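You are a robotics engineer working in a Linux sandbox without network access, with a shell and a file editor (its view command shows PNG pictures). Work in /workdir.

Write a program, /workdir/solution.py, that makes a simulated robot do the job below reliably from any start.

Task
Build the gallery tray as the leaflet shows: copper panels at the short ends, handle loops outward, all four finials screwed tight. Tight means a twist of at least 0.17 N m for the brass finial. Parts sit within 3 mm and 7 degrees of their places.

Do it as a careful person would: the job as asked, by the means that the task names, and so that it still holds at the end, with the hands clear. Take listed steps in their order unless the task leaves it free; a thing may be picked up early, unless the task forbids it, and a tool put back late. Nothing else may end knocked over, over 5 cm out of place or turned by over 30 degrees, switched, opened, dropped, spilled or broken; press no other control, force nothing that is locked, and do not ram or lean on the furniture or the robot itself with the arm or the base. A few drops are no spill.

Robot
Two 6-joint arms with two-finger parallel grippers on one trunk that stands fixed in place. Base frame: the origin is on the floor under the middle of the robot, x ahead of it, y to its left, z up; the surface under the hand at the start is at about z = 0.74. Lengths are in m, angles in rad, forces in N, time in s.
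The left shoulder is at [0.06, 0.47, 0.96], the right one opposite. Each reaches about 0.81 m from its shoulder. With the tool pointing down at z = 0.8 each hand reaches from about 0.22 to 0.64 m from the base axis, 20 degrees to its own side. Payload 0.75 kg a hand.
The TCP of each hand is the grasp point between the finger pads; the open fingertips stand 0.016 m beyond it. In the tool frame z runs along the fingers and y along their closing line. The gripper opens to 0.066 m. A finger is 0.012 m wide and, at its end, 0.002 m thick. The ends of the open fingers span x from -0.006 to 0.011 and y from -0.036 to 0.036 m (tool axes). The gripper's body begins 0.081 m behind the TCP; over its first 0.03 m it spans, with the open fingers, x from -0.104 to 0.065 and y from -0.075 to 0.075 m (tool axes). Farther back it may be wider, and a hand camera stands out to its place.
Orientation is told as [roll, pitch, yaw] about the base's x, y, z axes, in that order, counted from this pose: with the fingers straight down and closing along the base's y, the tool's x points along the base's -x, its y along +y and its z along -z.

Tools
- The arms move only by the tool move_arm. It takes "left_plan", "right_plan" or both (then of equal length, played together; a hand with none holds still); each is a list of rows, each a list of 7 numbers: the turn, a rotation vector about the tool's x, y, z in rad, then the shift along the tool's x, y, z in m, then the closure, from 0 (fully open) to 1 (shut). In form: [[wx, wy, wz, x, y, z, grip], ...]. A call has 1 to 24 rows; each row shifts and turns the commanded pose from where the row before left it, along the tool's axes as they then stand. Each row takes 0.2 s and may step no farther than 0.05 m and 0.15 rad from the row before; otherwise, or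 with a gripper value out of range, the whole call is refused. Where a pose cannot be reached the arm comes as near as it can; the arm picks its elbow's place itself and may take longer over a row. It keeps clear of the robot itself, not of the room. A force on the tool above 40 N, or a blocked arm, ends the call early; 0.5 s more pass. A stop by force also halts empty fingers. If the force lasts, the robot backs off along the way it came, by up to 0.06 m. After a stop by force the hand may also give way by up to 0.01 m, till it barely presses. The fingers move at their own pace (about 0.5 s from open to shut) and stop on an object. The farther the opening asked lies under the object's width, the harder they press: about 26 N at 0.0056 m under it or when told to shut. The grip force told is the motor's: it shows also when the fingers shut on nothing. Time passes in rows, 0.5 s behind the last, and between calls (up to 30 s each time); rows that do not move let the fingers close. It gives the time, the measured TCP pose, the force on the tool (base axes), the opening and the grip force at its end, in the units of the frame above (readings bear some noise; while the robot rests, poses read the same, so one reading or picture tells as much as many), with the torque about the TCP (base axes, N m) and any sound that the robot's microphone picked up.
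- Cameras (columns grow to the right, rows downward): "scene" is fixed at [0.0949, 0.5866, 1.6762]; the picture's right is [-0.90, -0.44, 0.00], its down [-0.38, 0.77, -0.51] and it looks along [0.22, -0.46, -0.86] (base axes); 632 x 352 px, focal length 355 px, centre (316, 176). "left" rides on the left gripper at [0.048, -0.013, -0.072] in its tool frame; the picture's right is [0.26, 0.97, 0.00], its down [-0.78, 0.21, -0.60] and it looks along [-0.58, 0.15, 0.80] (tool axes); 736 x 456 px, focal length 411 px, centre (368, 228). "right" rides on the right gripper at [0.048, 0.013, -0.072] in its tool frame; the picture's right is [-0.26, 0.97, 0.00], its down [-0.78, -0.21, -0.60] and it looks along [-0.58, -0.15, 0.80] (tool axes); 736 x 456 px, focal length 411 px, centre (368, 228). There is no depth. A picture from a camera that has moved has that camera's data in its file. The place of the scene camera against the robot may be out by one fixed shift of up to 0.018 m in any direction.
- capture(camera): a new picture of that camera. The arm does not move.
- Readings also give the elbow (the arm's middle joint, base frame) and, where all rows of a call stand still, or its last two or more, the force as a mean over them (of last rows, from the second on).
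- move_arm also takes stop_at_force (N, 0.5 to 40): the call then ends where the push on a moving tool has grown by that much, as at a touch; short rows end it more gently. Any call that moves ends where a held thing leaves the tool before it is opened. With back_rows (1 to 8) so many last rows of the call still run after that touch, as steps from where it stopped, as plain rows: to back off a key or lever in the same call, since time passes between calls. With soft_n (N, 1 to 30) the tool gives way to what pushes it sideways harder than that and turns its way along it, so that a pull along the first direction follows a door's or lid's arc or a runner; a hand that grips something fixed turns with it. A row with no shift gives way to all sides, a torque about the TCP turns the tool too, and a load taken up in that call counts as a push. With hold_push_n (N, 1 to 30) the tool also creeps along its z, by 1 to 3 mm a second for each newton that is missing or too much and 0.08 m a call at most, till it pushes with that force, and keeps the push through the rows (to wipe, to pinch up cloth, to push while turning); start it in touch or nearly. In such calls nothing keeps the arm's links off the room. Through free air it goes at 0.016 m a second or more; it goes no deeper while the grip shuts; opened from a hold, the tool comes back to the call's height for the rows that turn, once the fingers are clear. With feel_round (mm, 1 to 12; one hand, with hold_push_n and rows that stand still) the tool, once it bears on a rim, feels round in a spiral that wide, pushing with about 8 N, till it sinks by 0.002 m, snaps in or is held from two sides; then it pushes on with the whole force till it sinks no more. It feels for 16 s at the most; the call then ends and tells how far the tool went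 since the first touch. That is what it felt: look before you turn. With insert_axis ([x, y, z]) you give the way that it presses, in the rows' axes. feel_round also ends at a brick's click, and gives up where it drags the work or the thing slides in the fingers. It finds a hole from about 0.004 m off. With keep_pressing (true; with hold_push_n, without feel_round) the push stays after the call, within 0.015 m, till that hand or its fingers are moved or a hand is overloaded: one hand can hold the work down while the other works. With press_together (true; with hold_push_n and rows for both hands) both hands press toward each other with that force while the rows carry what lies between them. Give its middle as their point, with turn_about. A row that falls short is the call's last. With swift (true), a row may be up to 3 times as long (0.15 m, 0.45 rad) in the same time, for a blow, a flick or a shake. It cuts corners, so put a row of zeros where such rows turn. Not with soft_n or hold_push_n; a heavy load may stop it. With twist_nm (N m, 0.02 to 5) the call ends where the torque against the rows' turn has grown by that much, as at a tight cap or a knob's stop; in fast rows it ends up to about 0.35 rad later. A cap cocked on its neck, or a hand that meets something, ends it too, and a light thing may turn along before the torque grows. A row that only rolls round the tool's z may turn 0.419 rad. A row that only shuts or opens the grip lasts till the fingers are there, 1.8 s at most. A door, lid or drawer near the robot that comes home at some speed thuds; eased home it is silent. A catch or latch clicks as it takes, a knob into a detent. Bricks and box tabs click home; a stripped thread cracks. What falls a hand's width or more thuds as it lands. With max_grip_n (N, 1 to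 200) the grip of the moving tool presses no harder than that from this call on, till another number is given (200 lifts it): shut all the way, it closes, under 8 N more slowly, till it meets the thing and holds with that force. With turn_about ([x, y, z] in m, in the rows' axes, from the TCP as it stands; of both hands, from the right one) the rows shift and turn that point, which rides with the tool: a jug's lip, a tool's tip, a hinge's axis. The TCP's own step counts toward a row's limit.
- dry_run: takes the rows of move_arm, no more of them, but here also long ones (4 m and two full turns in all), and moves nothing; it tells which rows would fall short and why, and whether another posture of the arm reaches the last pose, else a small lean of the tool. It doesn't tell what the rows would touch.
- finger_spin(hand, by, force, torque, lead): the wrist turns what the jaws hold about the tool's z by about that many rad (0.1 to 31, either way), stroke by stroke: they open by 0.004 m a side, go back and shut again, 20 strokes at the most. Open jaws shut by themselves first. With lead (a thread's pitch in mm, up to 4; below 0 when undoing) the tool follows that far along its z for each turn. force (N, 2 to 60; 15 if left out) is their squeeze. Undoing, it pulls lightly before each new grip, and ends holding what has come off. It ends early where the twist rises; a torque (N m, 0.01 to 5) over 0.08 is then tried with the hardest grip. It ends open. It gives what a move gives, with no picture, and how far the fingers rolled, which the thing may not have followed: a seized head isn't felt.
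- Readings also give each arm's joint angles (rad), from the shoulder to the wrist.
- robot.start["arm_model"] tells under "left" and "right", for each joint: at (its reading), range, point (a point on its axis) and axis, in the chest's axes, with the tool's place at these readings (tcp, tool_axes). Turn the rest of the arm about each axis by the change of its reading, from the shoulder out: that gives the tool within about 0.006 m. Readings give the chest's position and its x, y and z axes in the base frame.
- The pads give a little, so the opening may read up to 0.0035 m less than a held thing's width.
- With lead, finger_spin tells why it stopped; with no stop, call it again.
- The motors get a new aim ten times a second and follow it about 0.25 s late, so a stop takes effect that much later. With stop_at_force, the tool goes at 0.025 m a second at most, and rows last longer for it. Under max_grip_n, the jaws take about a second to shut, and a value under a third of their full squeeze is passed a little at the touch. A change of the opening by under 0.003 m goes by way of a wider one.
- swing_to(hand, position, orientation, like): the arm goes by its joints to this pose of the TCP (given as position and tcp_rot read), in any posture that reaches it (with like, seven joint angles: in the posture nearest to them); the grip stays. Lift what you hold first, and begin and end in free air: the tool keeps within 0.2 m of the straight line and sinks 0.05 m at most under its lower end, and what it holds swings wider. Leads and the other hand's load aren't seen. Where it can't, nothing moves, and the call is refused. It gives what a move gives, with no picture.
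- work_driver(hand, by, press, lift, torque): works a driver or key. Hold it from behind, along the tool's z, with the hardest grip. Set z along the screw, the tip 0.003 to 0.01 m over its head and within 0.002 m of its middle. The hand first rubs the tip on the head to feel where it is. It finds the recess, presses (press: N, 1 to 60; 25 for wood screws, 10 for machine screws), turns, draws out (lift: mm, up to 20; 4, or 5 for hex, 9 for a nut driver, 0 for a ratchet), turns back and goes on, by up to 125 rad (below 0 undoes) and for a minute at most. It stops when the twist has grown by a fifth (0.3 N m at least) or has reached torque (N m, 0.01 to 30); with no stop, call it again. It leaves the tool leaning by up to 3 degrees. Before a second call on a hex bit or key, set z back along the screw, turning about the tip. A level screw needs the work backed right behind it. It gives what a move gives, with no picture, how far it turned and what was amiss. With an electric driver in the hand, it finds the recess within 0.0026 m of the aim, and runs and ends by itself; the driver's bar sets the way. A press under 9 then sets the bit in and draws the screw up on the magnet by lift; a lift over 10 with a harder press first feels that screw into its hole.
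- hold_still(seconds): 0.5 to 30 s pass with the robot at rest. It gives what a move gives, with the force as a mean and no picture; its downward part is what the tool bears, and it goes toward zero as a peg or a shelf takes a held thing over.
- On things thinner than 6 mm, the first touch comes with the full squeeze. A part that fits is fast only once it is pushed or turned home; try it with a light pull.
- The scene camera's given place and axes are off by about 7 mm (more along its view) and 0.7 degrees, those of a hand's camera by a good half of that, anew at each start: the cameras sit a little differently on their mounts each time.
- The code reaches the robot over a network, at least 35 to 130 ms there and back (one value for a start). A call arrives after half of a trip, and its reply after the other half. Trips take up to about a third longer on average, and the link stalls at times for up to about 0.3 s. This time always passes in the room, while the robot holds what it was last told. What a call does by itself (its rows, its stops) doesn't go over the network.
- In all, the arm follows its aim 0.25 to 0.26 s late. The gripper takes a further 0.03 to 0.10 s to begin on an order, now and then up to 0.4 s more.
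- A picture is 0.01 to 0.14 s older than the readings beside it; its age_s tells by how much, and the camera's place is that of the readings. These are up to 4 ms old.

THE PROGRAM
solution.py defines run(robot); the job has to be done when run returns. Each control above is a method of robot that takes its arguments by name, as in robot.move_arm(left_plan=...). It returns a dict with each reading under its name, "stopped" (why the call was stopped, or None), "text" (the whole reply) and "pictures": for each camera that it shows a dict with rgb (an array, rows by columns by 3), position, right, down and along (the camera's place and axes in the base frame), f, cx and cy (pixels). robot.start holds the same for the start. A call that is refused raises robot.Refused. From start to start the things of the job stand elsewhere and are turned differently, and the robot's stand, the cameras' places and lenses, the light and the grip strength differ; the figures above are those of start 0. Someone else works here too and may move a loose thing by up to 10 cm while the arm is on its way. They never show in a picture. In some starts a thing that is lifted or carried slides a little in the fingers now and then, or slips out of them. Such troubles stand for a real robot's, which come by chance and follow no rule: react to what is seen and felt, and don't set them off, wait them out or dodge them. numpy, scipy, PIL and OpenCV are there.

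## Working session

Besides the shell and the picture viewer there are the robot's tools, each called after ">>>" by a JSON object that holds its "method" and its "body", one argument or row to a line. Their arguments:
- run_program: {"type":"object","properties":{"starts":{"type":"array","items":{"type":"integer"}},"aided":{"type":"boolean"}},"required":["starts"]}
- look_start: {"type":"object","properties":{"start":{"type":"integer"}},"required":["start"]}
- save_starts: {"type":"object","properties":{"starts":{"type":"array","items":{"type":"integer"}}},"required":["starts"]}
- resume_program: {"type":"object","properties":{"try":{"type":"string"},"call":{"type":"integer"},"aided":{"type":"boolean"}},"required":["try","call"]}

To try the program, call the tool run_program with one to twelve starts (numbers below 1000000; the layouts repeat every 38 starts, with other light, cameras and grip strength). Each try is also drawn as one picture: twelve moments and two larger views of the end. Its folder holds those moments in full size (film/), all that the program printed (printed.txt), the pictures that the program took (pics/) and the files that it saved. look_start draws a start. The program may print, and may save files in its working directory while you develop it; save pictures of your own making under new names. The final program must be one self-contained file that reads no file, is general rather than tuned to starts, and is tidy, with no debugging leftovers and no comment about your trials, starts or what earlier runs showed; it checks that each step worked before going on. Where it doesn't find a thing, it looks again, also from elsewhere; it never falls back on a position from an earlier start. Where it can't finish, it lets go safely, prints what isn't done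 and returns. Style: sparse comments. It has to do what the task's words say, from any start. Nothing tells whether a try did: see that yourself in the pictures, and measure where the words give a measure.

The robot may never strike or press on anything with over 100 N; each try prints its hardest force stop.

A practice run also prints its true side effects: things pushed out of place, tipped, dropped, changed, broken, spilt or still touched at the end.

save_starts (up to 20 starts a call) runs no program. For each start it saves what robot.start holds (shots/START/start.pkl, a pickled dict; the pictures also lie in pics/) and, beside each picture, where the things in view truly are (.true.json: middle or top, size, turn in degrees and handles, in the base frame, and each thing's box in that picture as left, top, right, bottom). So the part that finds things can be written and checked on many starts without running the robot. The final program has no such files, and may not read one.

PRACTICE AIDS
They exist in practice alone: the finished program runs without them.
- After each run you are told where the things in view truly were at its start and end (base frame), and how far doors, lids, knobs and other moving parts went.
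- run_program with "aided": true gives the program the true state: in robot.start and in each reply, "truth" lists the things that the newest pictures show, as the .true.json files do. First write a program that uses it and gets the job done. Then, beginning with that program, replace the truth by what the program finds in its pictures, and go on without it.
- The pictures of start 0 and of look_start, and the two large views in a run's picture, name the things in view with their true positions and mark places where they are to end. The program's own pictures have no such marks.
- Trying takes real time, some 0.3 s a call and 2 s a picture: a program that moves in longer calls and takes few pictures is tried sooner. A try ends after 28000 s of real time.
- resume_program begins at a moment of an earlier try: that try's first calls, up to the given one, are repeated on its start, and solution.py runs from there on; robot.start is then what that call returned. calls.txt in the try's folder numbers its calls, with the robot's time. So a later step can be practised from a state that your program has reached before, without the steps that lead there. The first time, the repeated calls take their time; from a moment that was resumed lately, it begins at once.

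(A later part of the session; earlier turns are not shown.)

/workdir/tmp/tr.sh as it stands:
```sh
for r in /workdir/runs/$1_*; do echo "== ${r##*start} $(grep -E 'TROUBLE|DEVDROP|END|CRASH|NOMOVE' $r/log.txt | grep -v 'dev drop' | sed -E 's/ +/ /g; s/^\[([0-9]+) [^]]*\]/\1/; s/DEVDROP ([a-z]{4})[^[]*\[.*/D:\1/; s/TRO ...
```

>>> {"method": "run_program", "body": {
  "starts": [1160,1167,1171,1185,1190,1193,1196,1199,1201,1204,1207,1213],
  "aided": true
}}

```text
start 1160: the program ran to its end; ended at 2806 s after 1548 calls; force stops 0; side effects: none; picture: runs/030_start1160/film.png
truly, at the start (base frame, m): oblong tray middle [0.41, 0.009, 0.777], turned -93.0 degrees; grooved post middle [0.407, 0.273, 0.76], turned 177.0 degrees; grooved post middle [0.321, 0.358, 0.76], turned 7.0 degrees; grooved post middle [0.269, 0.222, 0.76], turned -99.0 degrees; grooved post middle [0.701, 0.379, 0.76], turned -91.0 degrees; grooved post middle [0.592, 0.388, 0.76], turned -12.0 degrees; grooved post middle [0.38, 0.511, 0.76], turned -144.0 degrees; brass panel middle [0.499, 0.376, 0.772], turned 2.0 degrees; brass panel middle [0.501, 0.304, 0.772], turned 2.0 degrees; brass panel middle [0.502, 0.268, 0.772], turned 2.0 degrees; brass panel middle [0.504, 0.196, 0.772], turned 2.0 degrees; copper panel middle [0.5, 0.34, 0.772], turned 2.0 degrees; copper panel middle [0.503, 0.232, 0.772], turned 2.0 degrees; wooden rail middle [0.264, -0.008, 0.744], turned -96.0 degrees; wooden rail middle [0.562, 0.023, 0.744], turned -90.0 degrees; loop handle middle [0.366, -0.204, 0.752], turned -89.0 degrees
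truly, at the end (base frame, m): oblong tray middle [0.404, -0.011, 0.777], turned -95.0 degrees; grooved post middle [0.33, -0.129, 0.77], turned 174.0 degrees; grooved post middle [0.455, -0.14, 0.77], turned -95.0 degrees; copper panel middle [0.393, -0.135, 0.77], turned 175.0 degrees; copper panel middle [0.415, 0.115, 0.77], turned -5.0 degrees; wooden rail middle [0.341, -0.004, 0.794], turned -95.0 degrees; loop handle middle [0.391, -0.155, 0.802], turned -95.0 degrees; loop handle middle [0.433, -0.272, 0.761], turned 40.0 degrees; brass finial middle [0.554, -0.172, 0.754], turned -78.0 degrees; brass finial middle [0.469, -0.276, 0.754], turned -1.0 degrees; brass finial middle [0.485, -0.219, 0.754], turned 90.0 degrees; brass finial middle [0.549, -0.364, 0.754], turned 132.0 degrees; panel rack middle [0.501, 0.288, 0.751], turned -88.0 degrees
Stopped: a handle could not be found (last trouble: dev drop). Not done: 1 x handle, 4 x finial

start 1167: the program ran to its end; ended at 2158 s after 1344 calls; force stops 0; side effects: none; picture: runs/030_start1167/film.png
truly, at the start (base frame, m): oblong tray middle [0.369, 0.09, 0.777], turned -91.0 degrees; grooved post middle [0.251, 0.255, 0.76], turned 45.0 degrees; grooved post middle [0.521, 0.241, 0.76], turned 79.0 degrees; grooved post middle [0.264, 0.511, 0.76], turned 143.0 degrees; grooved post middle [0.304, 0.402, 0.76], turned 170.0 degrees; grooved post middle [0.576, 0.366, 0.76], turned -48.0 degrees; grooved post middle [0.312, 0.305, 0.76], turned 102.0 degrees; brass panel middle [0.399, 0.475, 0.772], turned 14.0 degrees; brass panel middle [0.417, 0.405, 0.772], turned 14.0 degrees; brass panel middle [0.425, 0.37, 0.772], turned 14.0 degrees; brass panel middle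 [0.443, 0.3, 0.772], turned 14.0 degrees; copper panel middle [0.408, 0.44, 0.772], turned 14.0 degrees; copper panel middle [0.434, 0.335, 0.772], turned 14.0 degrees; wooden rail middle [0.235, -0.011, 0.744], turned -94.0 degrees; wooden rail middle [0.51, 0.027, 0.744], turned -93.0 degrees; loop handle middle [0.332, -0.21, 0.752], turned -82.0 degrees
truly, at the end (base frame, m): oblong tray middle [0.365, 0.094, 0.777], turned -91.0 degrees; grooved post middle [0.303, 0.095, 0.77], turned -1.0 degrees; grooved post middle [0.306, 0.22, 0.77], turned 89.0 degrees; grooved post middle [0.3, -0.03, 0.77], turned -91.0 degrees; grooved post middle [0.428, 0.092, 0.77], turned 89.0 degrees; brass panel middle [0.305, 0.158, 0.77], turned -91.0 degrees; brass panel middle [0.43, 0.155, 0.77], turned -91.0 degrees; brass panel middle [0.427, 0.029, 0.77], turned -92.0 degrees; brass panel middle [0.302, 0.033, 0.77], turned 89.0 degrees; copper panel middle [0.37, 0.219, 0.77], turned -1.0 degrees; wooden rail middle [0.302, 0.096, 0.794], turned -91.0 degrees; wooden rail middle [0.429, 0.092, 0.794], turned -91.0 degrees; loop handle middle [0.362, -0.049, 0.802], turned -92.0 degrees; loop handle middle [0.37, 0.238, 0.802], turned 88.0 degrees; brass finial middle [0.431, 0.217, 0.818], turned -131.0 degrees; brass finial middle [0.306, 0.221, 0.818], turned 90.0 degrees

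start 1171: the program ran to its end; ended at 2237 s after 1447 calls; force stops 0; side effects: none; picture: runs/030_start1171/film.png
truly, at the start (base frame, m): oblong tray middle [0.37, 0.116, 0.777], turned -86.0 degrees; grooved post middle [0.325, 0.329, 0.76], turned 23.0 degrees; grooved post middle [0.335, 0.398, 0.76], turned 158.0 degrees; grooved post middle [0.541, 0.386, 0.76], turned -5.0 degrees; grooved post middle [0.259, 0.462, 0.76], turned 128.0 degrees; grooved post middle [0.294, 0.573, 0.76], turned -108.0 degrees; grooved post middle [0.235, 0.396, 0.76], turned -148.0 degrees; brass panel middle [0.451, 0.513, 0.772], turned -3.0 degrees; brass panel middle [0.448, 0.441, 0.772], turned -3.0 degrees; brass panel middle [0.446, 0.405, 0.772], turned -3.0 degrees; brass panel middle [0.443, 0.333, 0.772], turned -3.0 degrees; copper panel middle [0.45, 0.477, 0.772], turned -3.0 degrees; copper panel middle [0.445, 0.369, 0.772], turned -3.0 degrees; wooden rail middle [0.213, 0.12, 0.744], turned -97.0 degrees; wooden rail middle [0.539, 0.146, 0.744], turned -107.0 degrees; loop handle middle [0.292, -0.112, 0.752], turned 70.0 degrees
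truly, at the end (base frame, m): oblong tray middle [0.353, 0.064, 0.777], turned -89.0 degrees; grooved post middle [0.292, -0.062, 0.77], turned -3.0 degrees; grooved post middle [0.29, 0.063, 0.77], turned 91.0 degrees; grooved post middle [0.415, 0.065, 0.77], turned 1.0 degrees; grooved post middle [0.289, 0.188, 0.77], turned 1.0 degrees; grooved post middle [0.414, 0.19, 0.77], turned -89.0 degrees; grooved post middle [0.417, -0.06, 0.77], turned 4.0 degrees; brass panel middle [0.291, 0.002, 0.77], turned -89.0 degrees; brass panel middle [0.29, 0.127, 0.77], turned -89.0 degrees; brass panel middle [0.414, 0.128, 0.77], turned -89.0 degrees; copper panel middle [0.352, 0.19, 0.77], turned 1.0 degrees; copper panel middle [0.355, -0.062, 0.77], turned 1.0 degrees; wooden rail middle [0.291, 0.063, 0.794], turned -89.0 degrees; wooden rail middle [0.415, 0.065, 0.794], turned 91.0 degrees; loop handle middle [0.351, 0.209, 0.802], turned 91.0 degrees; loop handle middle [0.355, -0.081, 0.802], turned -89.0 degrees

start 1185: the program ran to its end; ended at 2460 s after 1530 calls; force stops 0; side effects: none; picture: runs/030_start1185/film.png
truly, at the start (base frame, m): oblong tray middle [0.47, 0.0, 0.777], turned -90.0 degrees; grooved post middle [0.517, 0.451, 0.76], turned -53.0 degrees; grooved post middle [0.601, 0.425, 0.76], turned -22.0 degrees; grooved post middle [0.403, 0.337, 0.76], turned -83.0 degrees; grooved post middle [0.415, 0.285, 0.76], turned 24.0 degrees; grooved post middle [0.414, 0.204, 0.76], turned 50.0 degrees; grooved post middle [0.396, 0.413, 0.76], turned -88.0 degrees; brass panel middle [0.63, 0.359, 0.772], turned -30.0 degrees; brass panel middle [0.594, 0.297, 0.772], turned -30.0 degrees; brass panel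 middle [0.575, 0.266, 0.772], turned -30.0 degrees; brass panel middle [0.539, 0.204, 0.772], turned -30.0 degrees; copper panel middle [0.612, 0.328, 0.772], turned -30.0 degrees; copper panel middle [0.557, 0.235, 0.772], turned -30.0 degrees; wooden rail middle [0.299, 0.025, 0.744], turned -93.0 degrees; wooden rail middle [0.611, -0.059, 0.744], turned -89.0 degrees; loop handle middle [0.375, -0.278, 0.752], turned 166.0 degrees
truly, at the end (base frame, m): oblong tray middle [0.425, 0.002, 0.777], turned -90.0 degrees; grooved post middle [0.487, 0.127, 0.77], turned -91.0 degrees; grooved post middle [0.488, -0.122, 0.77], turned 90.0 degrees; grooved post middle [0.362, 0.002, 0.77], turned -90.0 degrees; grooved post middle [0.488, 0.003, 0.77], turned -85.0 degrees; grooved post middle [0.362, 0.128, 0.77], turned 91.0 degrees; grooved post middle [0.363, -0.122, 0.77], turned -89.0 degrees; brass panel middle [0.488, 0.065, 0.77], turned 90.0 degrees; brass panel middle [0.363, -0.06, 0.77], turned -90.0 degrees; brass panel middle [0.489, -0.06, 0.77], turned -90.0 degrees; brass panel middle [0.363, 0.064, 0.77], turned -90.0 degrees; copper panel middle [0.425, -0.122, 0.77], turned 0.0 degrees; copper panel middle [0.424, 0.127, 0.77], turned 0.0 degrees; wooden rail middle [0.363, 0.002, 0.794], turned -90.0 degrees; wooden rail middle [0.488, 0.002, 0.794], turned -90.0 degrees; loop handle middle [0.426, -0.142, 0.802], turned -90.0 degrees

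start 1190: the program ran to its end; ended at 2505 s after 1532 calls; force stops 0; side effects: none; picture: runs/030_start1190/film.png
truly, at the start (base frame, m): oblong tray middle [0.439, -0.052, 0.777], turned -88.0 degrees; grooved post middle [0.264, 0.419, 0.76], turned 133.0 degrees; grooved post middle [0.366, 0.475, 0.76], turned 100.0 degrees; grooved post middle [0.321, 0.183, 0.76], turned -111.0 degrees; grooved post middle [0.26, 0.169, 0.76], turned -129.0 degrees; grooved post middle [0.313, 0.364, 0.76], turned 12.0 degrees; grooved post middle [0.462, 0.136, 0.76], turned 37.0 degrees; brass panel middle [0.4, 0.374, 0.772], turned 30.0 degrees; brass panel middle [0.436, 0.311, 0.772], turned 30.0 degrees; brass panel middle [0.454, 0.28, 0.772], turned 30.0 degrees; brass panel middle [0.489, 0.217, 0.772], turned 30.0 degrees; copper panel middle [0.418, 0.342, 0.772], turned 30.0 degrees; copper panel middle [0.471, 0.248, 0.772], turned 30.0 degrees; wooden rail middle [0.292, -0.012, 0.744], turned -85.0 degrees; wooden rail middle [0.586, -0.022, 0.744], turned 82.0 degrees; loop handle middle [0.35, -0.267, 0.752], turned -86.0 degrees
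truly, at the end (base frame, m): oblong tray middle [0.395, -0.06, 0.777], turned -89.0 degrees; grooved post middle [0.458, -0.059, 0.77], turned -89.0 degrees; grooved post middle [0.461, -0.184, 0.77], turned -89.0 degrees; grooved post middle [0.33, 0.064, 0.77], turned -178.0 degrees; grooved post middle [0.336, -0.187, 0.77], turned -179.0 degrees; grooved post middle [0.333, -0.062, 0.77], turned 0.0 degrees; brass panel middle [0.46, -0.121, 0.77], turned -88.0 degrees; brass panel middle [0.332, 0.001, 0.77], turned -89.0 degrees; brass panel middle [0.456, 0.003, 0.77], turned -88.0 degrees; copper panel middle [0.399, -0.185, 0.77], turned -179.0 degrees; copper panel middle [0.393, 0.066, 0.77], turned 1.0 degrees; wooden rail middle [0.333, -0.062, 0.794], turned -89.0 degrees; wooden rail middle [0.457, -0.059, 0.794], turned 91.0 degrees; loop handle middle [0.398, -0.205, 0.802], turned -89.0 degrees; loop handle middle [0.392, 0.084, 0.802], turned 91.0 degrees; brass finial middle [0.461, -0.183, 0.818], turned 77.0 degrees

start 1193: the program ran to its end; ended at 2070 s after 1300 calls; force stops 0; side effects: none; picture: runs/030_start1193/film.png
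truly, at the start (base frame, m): oblong tray middle [0.422, 0.063, 0.777], turned -95.0 degrees; grooved post middle [0.375, 0.556, 0.76], turned 180.0 degrees; grooved post middle [0.287, 0.519, 0.76], turned 161.0 degrees; grooved post middle [0.604, 0.286, 0.76], turned -47.0 degrees; grooved post middle [0.464, 0.552, 0.76], turned -115.0 degrees; grooved post middle [0.607, 0.237, 0.76], turned -173.0 degrees; brass panel middle [0.482, 0.448, 0.772], turned -2.0 degrees; brass panel middle [0.48, 0.376, 0.772], turned -2.0 degrees; brass panel middle [0.479, 0.34, 0.772], turned -2.0 degrees; brass panel middle [0.477, 0.268, 0.772], turned -2.0 degrees; copper panel middle [0.481, 0.412, 0.772], turned -2.0 degrees; copper panel middle [0.478, 0.304, 0.772], turned -2.0 degrees; wooden rail middle [0.29, 0.132, 0.744], turned -90.0 degrees; wooden rail middle [0.575, 0.047, 0.744], turned -79.0 degrees; loop handle middle [0.34, -0.181, 0.752], turned -119.0 degrees; loop handle middle [0.363, -0.39, 0.752], turned -77.0 degrees
truly, at the end (base frame, m): oblong tray middle [0.41, 0.036, 0.777], turned -97.0 degrees; grooved post middle [0.349, 0.044, 0.77], turned 83.0 degrees; grooved post middle [0.364, 0.168, 0.77], turned 173.0 degrees; grooved post middle [0.472, 0.029, 0.77], turned -7.0 degrees; grooved post middle [0.458, -0.095, 0.77], turned -97.0 degrees; grooved post middle [0.333, -0.08, 0.77], turned 83.0 degrees; brass panel middle [0.466, -0.033, 0.77], turned -97.0 degrees; brass panel middle [0.341, -0.017, 0.77], turned -98.0 degrees; brass panel middle [0.48, 0.092, 0.77], turned -97.0 degrees; brass panel middle [0.356, 0.107, 0.77], turned -97.0 degrees; copper panel middle [0.395, -0.087, 0.77], turned 173.0 degrees; copper panel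 middle [0.426, 0.161, 0.77], turned -7.0 degrees; wooden rail middle [0.348, 0.045, 0.794], turned -97.0 degrees; wooden rail middle [0.473, 0.029, 0.794], turned -97.0 degrees; loop handle middle [0.393, -0.108, 0.802], turned -97.0 degrees; loop handle middle [0.428, 0.18, 0.802], turned 83.0 degrees

start 1196: the program ran to its end; ended at 1921 s after 1255 calls; force stops 0; side effects: none; picture: runs/030_start1196/film.png
truly, at the start (base frame, m): oblong tray middle [0.381, -0.106, 0.777], turned -87.0 degrees; grooved post middle [0.216, 0.206, 0.76], turned 72.0 degrees; grooved post middle [0.37, 0.333, 0.76], turned 15.0 degrees; grooved post middle [0.326, 0.401, 0.76], turned 132.0 degrees; grooved post middle [0.345, 0.105, 0.76], turned -113.0 degrees; grooved post middle [0.28, 0.168, 0.76], turned 36.0 degrees; brass panel middle [0.497, 0.307, 0.772], turned -9.0 degrees; brass panel middle [0.486, 0.235, 0.772], turned -9.0 degrees; brass panel middle [0.48, 0.2, 0.772], turned -9.0 degrees; brass panel middle [0.469, 0.129, 0.772], turned -9.0 degrees; copper panel middle [0.491, 0.271, 0.772], turned -9.0 degrees; copper panel middle [0.475, 0.164, 0.772], turned -9.0 degrees; wooden rail middle [0.234, -0.099, 0.744], turned 89.0 degrees; wooden rail middle [0.513, -0.068, 0.744], turned -91.0 degrees; loop handle middle [0.334, -0.336, 0.752], turned -69.0 degrees; loop handle middle [0.383, -0.558, 0.752], turned 25.0 degrees
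truly, at the end (base frame, m): oblong tray middle [0.373, -0.081, 0.777], turned -83.0 degrees; grooved post middle [0.296, 0.036, 0.77], turned 96.0 degrees; grooved post middle [0.449, -0.198, 0.77], turned -83.0 degrees; grooved post middle [0.435, -0.074, 0.77], turned 97.0 degrees; brass panel middle [0.441, -0.137, 0.77], turned -83.0 degrees; brass panel middle [0.428, -0.012, 0.77], turned -84.0 degrees; copper panel middle [0.388, -0.206, 0.77], turned 7.0 degrees; wooden rail middle [0.311, -0.089, 0.794], turned 97.0 degrees; wooden rail middle [0.435, -0.075, 0.794], turned -83.0 degrees; loop handle middle [0.39, -0.225, 0.802], turned -83.0 degrees; loop handle middle [0.356, 0.063, 0.802], turned 97.0 degrees; brass finial middle [0.296, 0.036, 0.818], turned 85.0 degrees; brass finial middle [0.421, 0.05, 0.818], turned -64.0 degrees; brass finial middle [0.449, -0.198, 0.818], turned -15.0 degrees; brass finial middle [0.325, -0.212, 0.818], turned -103.0 degrees; panel rack middle [0.484, 0.216, 0.751], turned -99.0 degrees

start 1199: the program ran to its end; ended at 2887 s after 1589 calls; force stops 0; side effects: none; picture: runs/030_start1199/film.png
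truly, at the start (base frame, m): oblong tray middle [0.444, 0.017, 0.777], turned -87.0 degrees; grooved post middle [0.269, 0.175, 0.76], turned 87.0 degrees; grooved post middle [0.367, 0.528, 0.76], turned -64.0 degrees; grooved post middle [0.343, 0.211, 0.76], turned -164.0 degrees; grooved post middle [0.665, 0.237, 0.76], turned -142.0 degrees; grooved post middle [0.483, 0.464, 0.76], turned -2.0 degrees; grooved post middle [0.614, 0.384, 0.76], turned -178.0 degrees; brass panel middle [0.485, 0.39, 0.772], turned 2.0 degrees; brass panel middle [0.487, 0.318, 0.772], turned 2.0 degrees; brass panel middle [0.488, 0.282, 0.772], turned 2.0 degrees; brass panel middle [0.49, 0.21, 0.772], turned 2.0 degrees; copper panel middle [0.486, 0.354, 0.772], turned 2.0 degrees; copper panel middle [0.489, 0.246, 0.772], turned 2.0 degrees; wooden rail middle [0.3, 0.005, 0.744], turned -84.0 degrees; wooden rail middle [0.599, -0.182, 0.744], turned -92.0 degrees; loop handle middle [0.317, -0.25, 0.752], turned -109.0 degrees
truly, at the end (base frame, m): oblong tray middle [0.413, 0.012, 0.777], turned -87.0 degrees; grooved post middle [0.481, -0.11, 0.77], turned -87.0 degrees; grooved post middle [0.476, 0.015, 0.77], turned 3.0 degrees; grooved post middle [0.356, -0.116, 0.77], turned -177.0 degrees; brass panel middle [0.473, 0.078, 0.77], turned -87.0 degrees; brass panel middle [0.479, -0.047, 0.77], turned -87.0 degrees; copper panel middle [0.419, -0.112, 0.77], turned 3.0 degrees; copper panel middle [0.408, 0.137, 0.77], turned 3.0 degrees; wooden rail middle [0.475, 0.015, 0.794], turned -87.0 degrees; wooden rail middle [0.351, 0.009, 0.794], turned -88.0 degrees; loop handle middle [0.42, -0.133, 0.802], turned -87.0 degrees; loop handle middle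 [0.222, 0.026, 0.745], turned -178.0 degrees; brass finial middle [0.484, -0.188, 0.754], turned -67.0 degrees; brass finial middle [0.446, -0.298, 0.754], turned -116.0 degrees; brass finial middle [0.542, -0.217, 0.754], turned 112.0 degrees; brass finial middle [0.6, -0.351, 0.754], turned -158.0 degrees
Stopped: a handle could not be fitted (last trouble: the handle is not in the fingers). Not done: 1 x handle, 4 x finial

start 1201: the program ran to its end; ended at 2020 s after 1334 calls; force stops 0; side effects: none; picture: runs/030_start1201/film.png
truly, at the start (base frame, m): oblong tray middle [0.438, -0.064, 0.777], turned -98.0 degrees; grooved post middle [0.377, 0.346, 0.76], turned -163.0 degrees; grooved post middle [0.405, 0.272, 0.76], turned -142.0 degrees; grooved post middle [0.262, 0.412, 0.76], turned 161.0 degrees; grooved post middle [0.602, 0.157, 0.76], turned -48.0 degrees; grooved post middle [0.357, 0.22, 0.76], turned -116.0 degrees; grooved post middle [0.365, 0.131, 0.76], turned -133.0 degrees; brass panel middle [0.499, 0.383, 0.772], turned 10.0 degrees; brass panel middle [0.512, 0.312, 0.772], turned 10.0 degrees; brass panel middle [0.518, 0.276, 0.772], turned 10.0 degrees; brass panel middle [0.53, 0.206, 0.772], turned 10.0 degrees; copper panel middle [0.505, 0.347, 0.772], turned 10.0 degrees; copper panel middle [0.524, 0.241, 0.772], turned 10.0 degrees; wooden rail middle [0.254, -0.078, 0.744], turned -89.0 degrees; wooden rail middle [0.61, -0.104, 0.744], turned 98.0 degrees; loop handle middle [0.328, -0.298, 0.752], turned -111.0 degrees
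truly, at the end (base frame, m): oblong tray middle [0.358, -0.037, 0.777], turned -100.0 degrees; grooved post middle [0.274, -0.149, 0.77], turned 80.0 degrees; grooved post middle [0.318, 0.097, 0.77], turned 171.0 degrees; grooved post middle [0.398, -0.171, 0.77], turned -10.0 degrees; grooved post middle [0.297, -0.026, 0.77], turned -100.0 degrees; grooved post middle [0.42, -0.048, 0.77], turned 170.0 degrees; brass panel middle [0.409, -0.11, 0.77], turned -100.0 degrees; brass panel middle [0.431, 0.013, 0.77], turned -100.0 degrees; copper panel middle [0.337, -0.16, 0.77], turned 170.0 degrees; wooden rail middle [0.296, -0.026, 0.794], turned -100.0 degrees; wooden rail middle [0.42, -0.048, 0.794], turned 80.0 degrees; loop handle middle [0.333, -0.179, 0.802], turned -100.0 degrees; loop handle middle [0.383, 0.106, 0.802], turned 80.0 degrees; brass finial middle [0.274, -0.149, 0.818], turned 118.0 degrees; brass finial middle [0.397, -0.171, 0.818], turned -92.0 degrees; brass finial middle [0.441, 0.075, 0.818], turned -95.0 degrees

start 1204: the program ran to its end; ended at 1832 s after 1162 calls; force stops 0; side effects: none; picture: runs/030_start1204/film.png
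truly, at the start (base frame, m): oblong tray middle [0.354, -0.018, 0.777], turned -95.0 degrees; grooved post middle [0.328, 0.347, 0.76], turned -129.0 degrees; grooved post middle [0.282, 0.512, 0.76], turned 152.0 degrees; grooved post middle [0.246, 0.324, 0.76], turned -160.0 degrees; grooved post middle [0.519, 0.38, 0.76], turned -82.0 degrees; grooved post middle [0.242, 0.269, 0.76], turned -42.0 degrees; grooved post middle [0.402, 0.473, 0.76], turned -130.0 degrees; brass panel middle [0.432, 0.412, 0.772], turned -6.0 degrees; brass panel middle [0.425, 0.341, 0.772], turned -6.0 degrees; brass panel middle [0.421, 0.305, 0.772], turned -6.0 degrees; brass panel middle [0.414, 0.233, 0.772], turned -6.0 degrees; copper panel middle [0.428, 0.377, 0.772], turned -6.0 degrees; copper panel middle [0.417, 0.269, 0.772], turned -6.0 degrees; wooden rail middle [0.339, 0.177, 0.744], turned -178.0 degrees; wooden rail middle [0.542, 0.048, 0.744], turned -92.0 degrees; loop handle middle [0.26, -0.25, 0.752], turned -89.0 degrees
truly, at the end (base frame, m): oblong tray middle [0.346, -0.016, 0.777], turned -94.0 degrees; grooved post middle [0.284, -0.011, 0.77], turned 178.0 degrees; grooved post middle [0.408, -0.02, 0.77], turned -94.0 degrees; grooved post middle [0.417, 0.105, 0.77], turned 176.0 degrees; grooved post middle [0.293, 0.114, 0.77], turned 176.0 degrees; grooved post middle [0.275, -0.136, 0.77], turned 87.0 degrees; brass panel middle [0.288, 0.05, 0.77], turned -94.0 degrees; brass panel middle [0.413, 0.041, 0.77], turned -95.0 degrees; brass panel middle [0.279, -0.074, 0.77], turned -95.0 degrees; brass panel middle [0.404, -0.083, 0.77], turned -94.0 degrees; copper panel middle [0.337, -0.14, 0.77], turned -4.0 degrees; copper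 panel middle [0.356, 0.109, 0.77], turned -4.0 degrees; wooden rail middle [0.283, -0.011, 0.794], turned 86.0 degrees; wooden rail middle [0.408, -0.02, 0.794], turned -94.0 degrees; loop handle middle [0.336, -0.16, 0.802], turned -94.0 degrees; loop handle middle [0.356, 0.128, 0.802], turned 86.0 degrees

start 1207: the program ran to its end; ended at 1961 s after 1135 calls; force stops 0; side effects: none; picture: runs/030_start1207/film.png
truly, at the start (base frame, m): oblong tray middle [0.418, 0.103, 0.777], turned -91.0 degrees; grooved post middle [0.306, 0.388, 0.76], turned 137.0 degrees; grooved post middle [0.297, 0.306, 0.76], turned 171.0 degrees; grooved post middle [0.339, 0.336, 0.76], turned 152.0 degrees; grooved post middle [0.403, 0.587, 0.76], turned 5.0 degrees; grooved post middle [0.59, 0.314, 0.76], turned 128.0 degrees; grooved post middle [0.328, 0.547, 0.76], turned -174.0 degrees; brass panel middle [0.523, 0.527, 0.772], turned -7.0 degrees; brass panel middle [0.514, 0.455, 0.772], turned -7.0 degrees; brass panel middle [0.51, 0.42, 0.772], turned -7.0 degrees; brass panel middle [0.501, 0.348, 0.772], turned -7.0 degrees; copper panel middle [0.519, 0.491, 0.772], turned -7.0 degrees; copper panel middle [0.506, 0.384, 0.772], turned -7.0 degrees; wooden rail middle [0.271, 0.132, 0.744], turned -93.0 degrees; wooden rail middle [0.568, 0.023, 0.744], turned -91.0 degrees; loop handle middle [0.324, -0.141, 0.752], turned 170.0 degrees
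truly, at the end (base frame, m): oblong tray middle [0.341, 0.102, 0.777], turned -92.0 degrees; grooved post middle [0.398, -0.026, 0.77], turned -3.0 degrees; grooved post middle [0.404, 0.099, 0.77], turned 90.0 degrees; grooved post middle [0.279, 0.105, 0.77], turned -3.0 degrees; grooved post middle [0.273, -0.021, 0.77], turned 88.0 degrees; grooved post middle [0.284, 0.229, 0.77], turned 88.0 degrees; brass panel middle [0.282, 0.166, 0.77], turned -92.0 degrees; brass panel middle [0.402, 0.036, 0.77], turned -93.0 degrees; brass panel middle [0.276, 0.042, 0.77], turned -93.0 degrees; brass panel middle [0.406, 0.161, 0.77], turned -92.0 degrees; copper panel middle [0.335, -0.023, 0.77], turned -2.0 degrees; copper panel middle [0.347, 0.226, 0.77], turned -3.0 degrees; wooden rail middle [0.279, 0.105, 0.794], turned -93.0 degrees; wooden rail middle [0.403, 0.099, 0.794], turned -92.0 degrees; loop handle middle [0.332, 0.016, 0.8], turned -119.0 degrees; loop handle middle [0.335, -0.043, 0.802], turned -92.0 degrees

start 1213: the program ran to its end; ended at 2017 s after 1250 calls; force stops 0; side effects: none; picture: runs/030_start1213/film.png
truly, at the start (base frame, m): oblong tray middle [0.399, -0.006, 0.777], turned -92.0 degrees; grooved post middle [0.296, 0.328, 0.76], turned 92.0 degrees; grooved post middle [0.253, 0.477, 0.76], turned 62.0 degrees; grooved post middle [0.552, 0.342, 0.76], turned 26.0 degrees; grooved post middle [0.329, 0.283, 0.76], turned -94.0 degrees; grooved post middle [0.533, 0.502, 0.76], turned -114.0 degrees; grooved post middle [0.293, 0.244, 0.76], turned -75.0 degrees; brass panel middle [0.397, 0.412, 0.772], turned 28.0 degrees; brass panel middle [0.431, 0.348, 0.772], turned 28.0 degrees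; brass panel middle [0.448, 0.317, 0.772], turned 28.0 degrees; brass panel middle [0.482, 0.253, 0.772], turned 28.0 degrees; copper panel middle [0.414, 0.38, 0.772], turned 28.0 degrees; copper panel middle [0.465, 0.285, 0.772], turned 28.0 degrees; wooden rail middle [0.266, -0.039, 0.744], turned -88.0 degrees; wooden rail middle [0.575, 0.06, 0.744], turned -101.0 degrees; loop handle middle [0.324, -0.227, 0.752], turned -89.0 degrees
truly, at the end (base frame, m): oblong tray middle [0.393, -0.005, 0.777], turned -91.0 degrees; grooved post middle [0.328, -0.129, 0.77], turned 179.0 degrees; grooved post middle [0.453, -0.131, 0.77], turned -92.0 degrees; grooved post middle [0.331, -0.003, 0.77], turned -91.0 degrees; grooved post middle [0.458, 0.118, 0.77], turned -91.0 degrees; grooved post middle [0.456, -0.006, 0.77], turned -91.0 degrees; grooved post middle [0.333, 0.121, 0.77], turned -91.0 degrees; brass panel middle [0.332, 0.059, 0.77], turned -91.0 degrees; brass panel middle [0.458, 0.056, 0.77], turned -91.0 degrees; brass panel middle [0.455, -0.07, 0.77], turned 89.0 degrees; brass panel middle [0.329, -0.067, 0.77], turned -91.0 degrees; copper panel middle [0.391, -0.13, 0.77], turned -1.0 degrees; copper panel middle [0.397, 0.12, 0.77], turned -1.0 degrees; wooden rail middle [0.331, -0.004, 0.794], turned -91.0 degrees; wooden rail middle [0.455, -0.006, 0.794], turned -91.0 degrees; loop handle middle [0.391, -0.15, 0.802], turned -91.0 degrees
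```

```bash
cd /workdir && cp tmp/final_024.py solution.py && bash tmp/tr.sh 030
```

```text
== 1160 123 D:post;296 D:post;405 D:bras;491 the brass panel has to be brought another way;530 the brass panel has to be brought another way;663 D:rail;772 D:hand;797 D:hand;1548 END {'handle': 1, 'finial': 4} 0 (354, 329);
== 1167 196 D:post;272 D:post;343 D:bras;370 D:rail;442 the brass panel has to be brought another way;469 D:bras;609 D:copp;775 D:hand;853 D:fini;965 D:fini;989 a finial is not where it should be;1344 END {} 4 (308, 157);
== 1171 250 SLIP;282 D:post;472 D:copp;581 SLIP;630 SLIP;656 D:rail;746 D:hand;1144 D:fini;1179 the finial is not in the fingers;1204 D:fini;1447 END {} 4 (310, 161);
== 1185 147 D:post;222 D:post;427 D:bras;453 D:bras;692 D:copp;716 SLIP;794 SLIP;883 D:rail;932 D:hand;957 D:hand;1057 D:fini;1081 D:fini;1387 the finial is not in the fingers;1530 END {} 4 (306, 207);
== 1190 167 SLIP;216 the post is not in the fingers;286 D:post;482 D:bras;566 D:bras;631 D:copp;658 the copper panel is not in the fingers;794 D:rail;915 D:hand;940 D:hand;1014 D:fini;1284 D:fini;1532 END {} 4 (309, 168);
== 1193 117 D:post;167 D:post;343 D:bras;368 D:bras;512 the brass panel has to be brought another way;520 the brass panel has to be brought another way;665 a handle is not where it should be;688 D:hand;711 D:hand;736 the handle is not in the fingers;935 D:fini;959 D:fini;1300 END {} 4 (313, 139);
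== 1196 120 D:post;147 D:post;367 D:bras;403 the brass panel has to be brought another way;457 D:bras;597 D:copp;685 D:rail;790 D:hand;1039 a finial is not where it should be;1176 D:fini;1255 END {} 4 (326, 138);
== 1199 252 D:post;293 SLIP;318 D:post;467 D:bras;633 D:rail;746 SLIP;788 the handle is not in the fingers;1589 END {'handle': 1, 'finial': 4} 0 (341, 314);
== 1201 147 D:post;319 D:post;371 D:bras;400 D:bras;532 D:copp;673 D:hand;697 D:hand;744 the handle is not in the fingers;849 D:fini;896 D:fini;1334 END {} 4 (306, 136);
== 1204 149 D:post;224 D:post;404 D:bras;514 D:copp;625 D:rail;699 D:hand;854 D:fini;1162 END {} 4 (308, 128);
== 1207 119 D:post;169 D:post;295 the post is not in the fingers;317 SLIP;455 D:bras;584 D:copp;698 D:rail;855 D:hand;857 the left arm fell short;884 D:hand;1135 CRASH Traceback (most recent call last):;1135 END {'handle': 1, 'finial': 4} 0 (339, 202);
== 1213 149 D:post;226 D:post;378 D:bras;468 D:bras;519 D:copp;644 D:rail;701 a handle is not where it should be;747 D:hand;908 D:fini;933 D:fini;1250 END {} 4 (306, 139);
```

```bash
cd /workdir && grep -A25 CRASH runs/030_start1207/log.txt | cut -c1-200; cat tmp/lg.sh; bash tmp/lg.sh 030_start1207 850 1135 'ease|drag|tray|guess' | cut -c1-200 | tail -90
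```

```text
[1135 1961s p311] CRASH Traceback (most recent call last):
  File "solution.py", line 2421, in run
    try: _run(robot)
         ~~~~^^^^^^^
  File "solution.py", line 2335, in run
    builder.build(shape)
    ~~~~~~~~~~~~~^^^^^^^
  File "solution.py", line 2300, in build
    self.advance(shape)
    ~~~~~~~~~~~~^^^^^^^
  File "solution.py", line 2269, in advance
    self.seek()
    ~~~~~~~~~^^
  File "solution.py", line 1842, in seek
    self.inspect(point)
    ~~~~~~~~~~~~^^^^^^^
  File "solution.py", line 1820, in inspect
    while scene.missing(shape) and (T := self.make_out(shape, pics)) is not None:
                                         ~~~~~~~~~~~~~^^^^^^^^^^^^^
  File "solution.py", line 1801, in make_out
    fit = self.scene.best_guess(shape, pics)
  File "solution.py", line 1267, in best_guess
    fits = [find_tumbled(shape, rests, leaning, hints, self.boxes() + [PLATFORM_LIP])
            ~~~~~~~~~~~~^^^^^^^^^^^^^^^^^^^^^^^^^^^^^^^^^^^^^^^^^^^^^^^^^^^^^^^^^^^^^
  File "solution.py", line 881, in find_tumbled
    poses = np.concatenate([colour_guesses(pic, shape, hint > 0.9, poses) for pic, hint in hints.items()])
#!/bin/bash
# lg.sh RUN from to
awk -v a=$2 -v b=$3 '{n=substr($1,2)+0; if ($1 ~ /^\[/ && n>=a && n<=b) print}' /workdir/runs/$1/log.txt | grep -v -E "${4:-ease}" | sed -E 's/ +/ /g; s/\[ /[/g; s/ \]/]/g; s/([0-9])\.([] ])/\1\2/g' | cut -c1-${W:-200}
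[850 1331s p207] part 68 0.567 0.963 [-0 -0 -0.9 -0.5 -0 0.7]
[852 1333s p207] at grasp [1.9 4.6 0.1 1.8 -0.9 0.8] [-1 4.4 0.9]
[853 1334s p207] gap 23.8 [-1.6 5.3 -0.5 0.1 0.5 -1]
[855 1337s p207] DEVDROP handle [307.1 -146.4 818]
[855 1337s p207] TROUBLE dev drop
[857 1340s p207] TROUBLE the left arm fell short
[860 1343s p208] INSPECT [325.4 -140.8 760]
[869 1366s p211] found handle 202 0.684 [328.9 -137.1 751.1] [0 0 10]
[869 1366s p211] MOVE handle 2.4 left [328.9 -137.1 751.1] [345.9 223.5 790.3] t30 x15 w24/36 
[872 1377s p212] part 132 0.852 0.97 [-0 0 1.6 0 -0.2 0.3]
[877 1382s p213] part 67 0.583 0.955 [-0 0 0.3 -0.3 0.3 0.5]
[879 1385s p213] at grasp [3.9 -12.7 -0.3 -4.5 -1.9 -1.5] [-1.5 3.4 1]
[881 1386s p213] gap 23.4 [-2.4 14.7 1.1 2.5 0.3 -1.5]
[884 1392s p213] DEVDROP handle [322.7 65.5 880.2]
[884 1392s p213] TROUBLE dev drop
[888 1396s p214] INSPECT [319.8 34.8 760]
[897 1419s p217] doubtful handle 18.3 [468.7 332.1 764.4]
[905 1441s p220] no handle 32 0.473 [329.7 14.1 800.7] [0.4 4.8 8.8]
[911 1457s p223] INSPECT [370.9 148.3 760]
[919 1476s p226] doubtful handle 25.4 [263.6 121 751]
[928 1501s p229] no handle -13.7 0.277 [377.2 138.9 770.1] [1.2 8.5 5.2]
[930 1510s p230] INSPECT [349.2 67.8 760]
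[938 1529s p233] doubtful handle 32.6 [413 122.5 761]
[946 1553s p236] no handle 26.4 0.407 [418.2 126 751] [0 0 10]
[954 1576s p239] INSPECT [883.5 -95.3 760]
[961 1586s p242] no handle
[966 1596s p244] INSPECT [450.3 387.8 760]
[973 1612s p247] doubtful handle 19.9 [351.7 214.5 751]
[981 1637s p250] no handle 23.9 0.497 [263.9 125.3 751] [0 0 10]
[990 1657s p254] INSPECT [375.9 49.3 760]
[999 1680s p257] doubtful handle 21.3 [331.6 17.2 795]
[1007 1702s p260] no handle 2.33 0.34 [418 119.7 751] [0 0 10]
[1021 1729s p266] INSPECT [418.9 383.4 760]
[1028 1745s p269] doubtful handle 15.5 [262.6 105.8 751]
[1037 1771s p272] no handle -0.608 0.326 [376.5 12.5 795] [3.7 8.4 4]
[1083 1846s p292] INSPECT [336 56.4 760]
[1093 1870s p295] no handle 12 0.814 [411.6 157.8 761] [0 0 10]
[1107 1893s p301] INSPECT [284 31.2 760]
[1115 1912s p304] doubtful handle 21.8 [416.3 91.5 751]
[1124 1939s p307] no handle 17 0.386 [418.5 131.2 751] [0 0 10]
[1132 1955s p311] INSPECT [981.5 -171 760]
[1135 1961s p311] CRASH Traceback (most recent call last):
[1135 1961s p311] END {'handle': 1, 'finial': 4} 0 (339, 202)
```

```bash
cd /workdir && bash tmp/lg.sh 030_start1199 725 1000 'ease|drag|tray|guess' | cut -c1-220 | head -120
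```

```text
[725 1108s p176] part 86 0.851 0.949 [-0 0 -1.9 -0.8 0.3 0.9]
[727 1111s p176] at grasp [4.6 0.9 2.3 1.1 -0.8 0.1] [0.2 1 1.6]
[728 1112s p176] gap 23.8 [-1.8 -2.8 3.5 -1.2 0.6 -0.4]
[731 1118s p177] load 47 68 0.81 [-3.2 -9.1 -5.1 -2.6 -0.5 2.1] 5.15
[732 1122s p177] seated -1.16 [-0.3 0.5] [-0.8 0.4 -0.2]
[733 1124s p177] MOVE handle 0.0999 left [298.7 -28.7 751] [402.9 145.6 790.4] t0 x0 w24/36 
[737 1134s p178] part 90 0.726 0.837 [-0 0 2.5 -1.8 -0 0.3]
[742 1139s p179] part 76 0.65 0.963 [-0 -0 -0.6 0.2 0.1 -0.4]
[744 1142s p179] at grasp [-1 0.3 5.1 0.8 -0.3 0.9] [0 1 0.8]
[745 1143s p179] gap 23.8 [1 -0.3 -3.1 -0.9 0.2 -1]
[746 1145s p179] reply move_arm {'stopped': 'stopped in row 8 (left hand): the held thing left the tool; the commanded pose is now the measured one', 'stopped in row 8 (left hand)': 'the held thing le
[746 1145s p179] TROUBLE stopped in row 8 (left hand): the held thing left the tool; the commanded pose is now the measured one
[751 1150s p180] INSPECT [299.1 -28.9 760]
[759 1168s p183] found handle 186 0.745 [274.9 -2.1 751.1] [0 0 10]
[759 1168s p183] MOVE handle 5.06 right [274.9 -2.1 751.1] [280 30 740] t10 x-15 w24/36 RELAY
[762 1181s p184] part 99 0.717 0.749 [-0 -0 -0.2 -0.6 0.4 -0.7]
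[767 1186s p185] part 69 0.57 0.856 [0 0 0.7 -0.1 0 -0]
[769 1189s p185] at grasp [-2.1 0.5 0.2 -1.5 0.4 -0.8] [-0.9 -1.1 1.4]
[770 1190s p185] gap 23.5 [-0 3.4 -0.1 1.8 0.1 0.6]
[773 1193s p186] load 47 57 0.663 [-4.2 -5.9 1 0.1 -0.4 -0.5] 2.69
[774 1198s p186] seated -0.396 [-0.6 -1.3] [-0.1 -1.8 6.7]
[775 1200s p186] MOVE handle 0.118 left [298.7 31.3 751] [403.7 145.4 790.1] t0 x0 w24/36 
[779 1210s p187] part 94 0.746 0.925 [-0 0 -3.7 2 -0.6 0.3]
[784 1214s p188] part 76 0.65 0.963 [-0 0 1.2 0.5 -0.4 -0.3]
[786 1217s p188] at grasp [2.2 1 2.5 0.7 -0 -0.2] [0.4 0.1 0.3]
[787 1218s p188] gap 23.8 [-2.2 -1 -2.5 -0.7 -0.1 -0.1]
[788 1220s p188] TROUBLE the handle is not in the fingers
[791 1223s p189] INSPECT [298.2 27.9 760]
[800 1246s p192] doubtful handle 30.3 [485.8 73.3 751]
[809 1271s p195] no handle 19.6 0.409 [483.7 104.4 751] [0 0 10]
[816 1289s p198] INSPECT [490.7 4.3 760]
[823 1302s p201] found handle 47.1 0.627 [421 -85.1 801.1] [0 0 10]
[823 1302s p201] MOVE handle 19.7 right [421 -85.1 801.1] SLIDE [-0 0 -10] [-82.4 14.7 31.6] [39.9 2.9 0]
[826 1313s p202] part 120 0.619 0.486 [-0 0 -2.7 0 0.2 -0.2]
[832 1320s p202] pressed [-0.1 -0.4 -0.8] [0 1.4 1.4]
[833 1322s p202] slid [41 3.5 0.1] [-2.7 -3 0.5]
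[837 1327s p203] INSPECT [462.3 -81 760]
[845 1344s p206] doubtful handle 24.3 [332.6 54.7 751]
[854 1370s p209] no handle 41.4 0.521 [491.1 -3 751] [0 0 10]
[859 1384s p211] INSPECT [441.4 -54.3 760]
[867 1402s p214] doubtful handle 21.9 [334.7 23.2 751]
[875 1422s p217] no handle 39.4 0.491 [485.2 79.2 751.1] [0 0 10]
[879 1432s p219] INSPECT [491 -0.5 760]
[886 1445s p222] no handle 10.2 0.398 [490.6 8.5 751] [0 0 10]
[903 1482s p228] INSPECT [412.2 -9 760]
[910 1496s p231] doubtful handle 44.9 [421.1 -85.2 801]
[919 1520s p234] no handle 37.2 0.44 [490 15.1 751] [0 0 10]
[927 1543s p237] INSPECT [446.1 4.7 760]
[934 1557s p240] doubtful handle 20.3 [489.4 24.4 751]
[942 1577s p243] found handle 71.1 0.564 [421.1 -85.1 801] [0 0 10]
[942 1577s p243] MOVE handle 20 right [421.1 -85.1 801] SLIDE [-0 0 -10] [-82.4 14.7 31.6] [39.9 2.9 0]
[945 1590s p244] part 119 0.62 0.324 [-0 0 -4 -0 0.2 -0]
[947 1594s p245] part 121 0.738 0.648 [0 -0 0.3 0.5 0.1 0.1]
[953 1603s p245] pressed [-0 -0.4 0] [0.5 1.1 1]
[954 1605s p245] slid [40.2 2.9 0.1] [-2.5 -2.2 0.7]
[958 1610s p246] INSPECT [461.6 -81.6 760]
[966 1627s p249] doubtful handle 41 [421.2 -85.2 801]
[974 1648s p252] no handle 41.8 0.507 [491.1 -3.6 751] [0 0 10]
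[978 1658s p254] INSPECT [491.2 -8.9 760]
[986 1676s p257] doubtful handle 21.3 [489.5 20.9 751.1]
[995 1701s p260] no handle 25.2 0.418 [489.6 21.3 751] [0 0 10]
```

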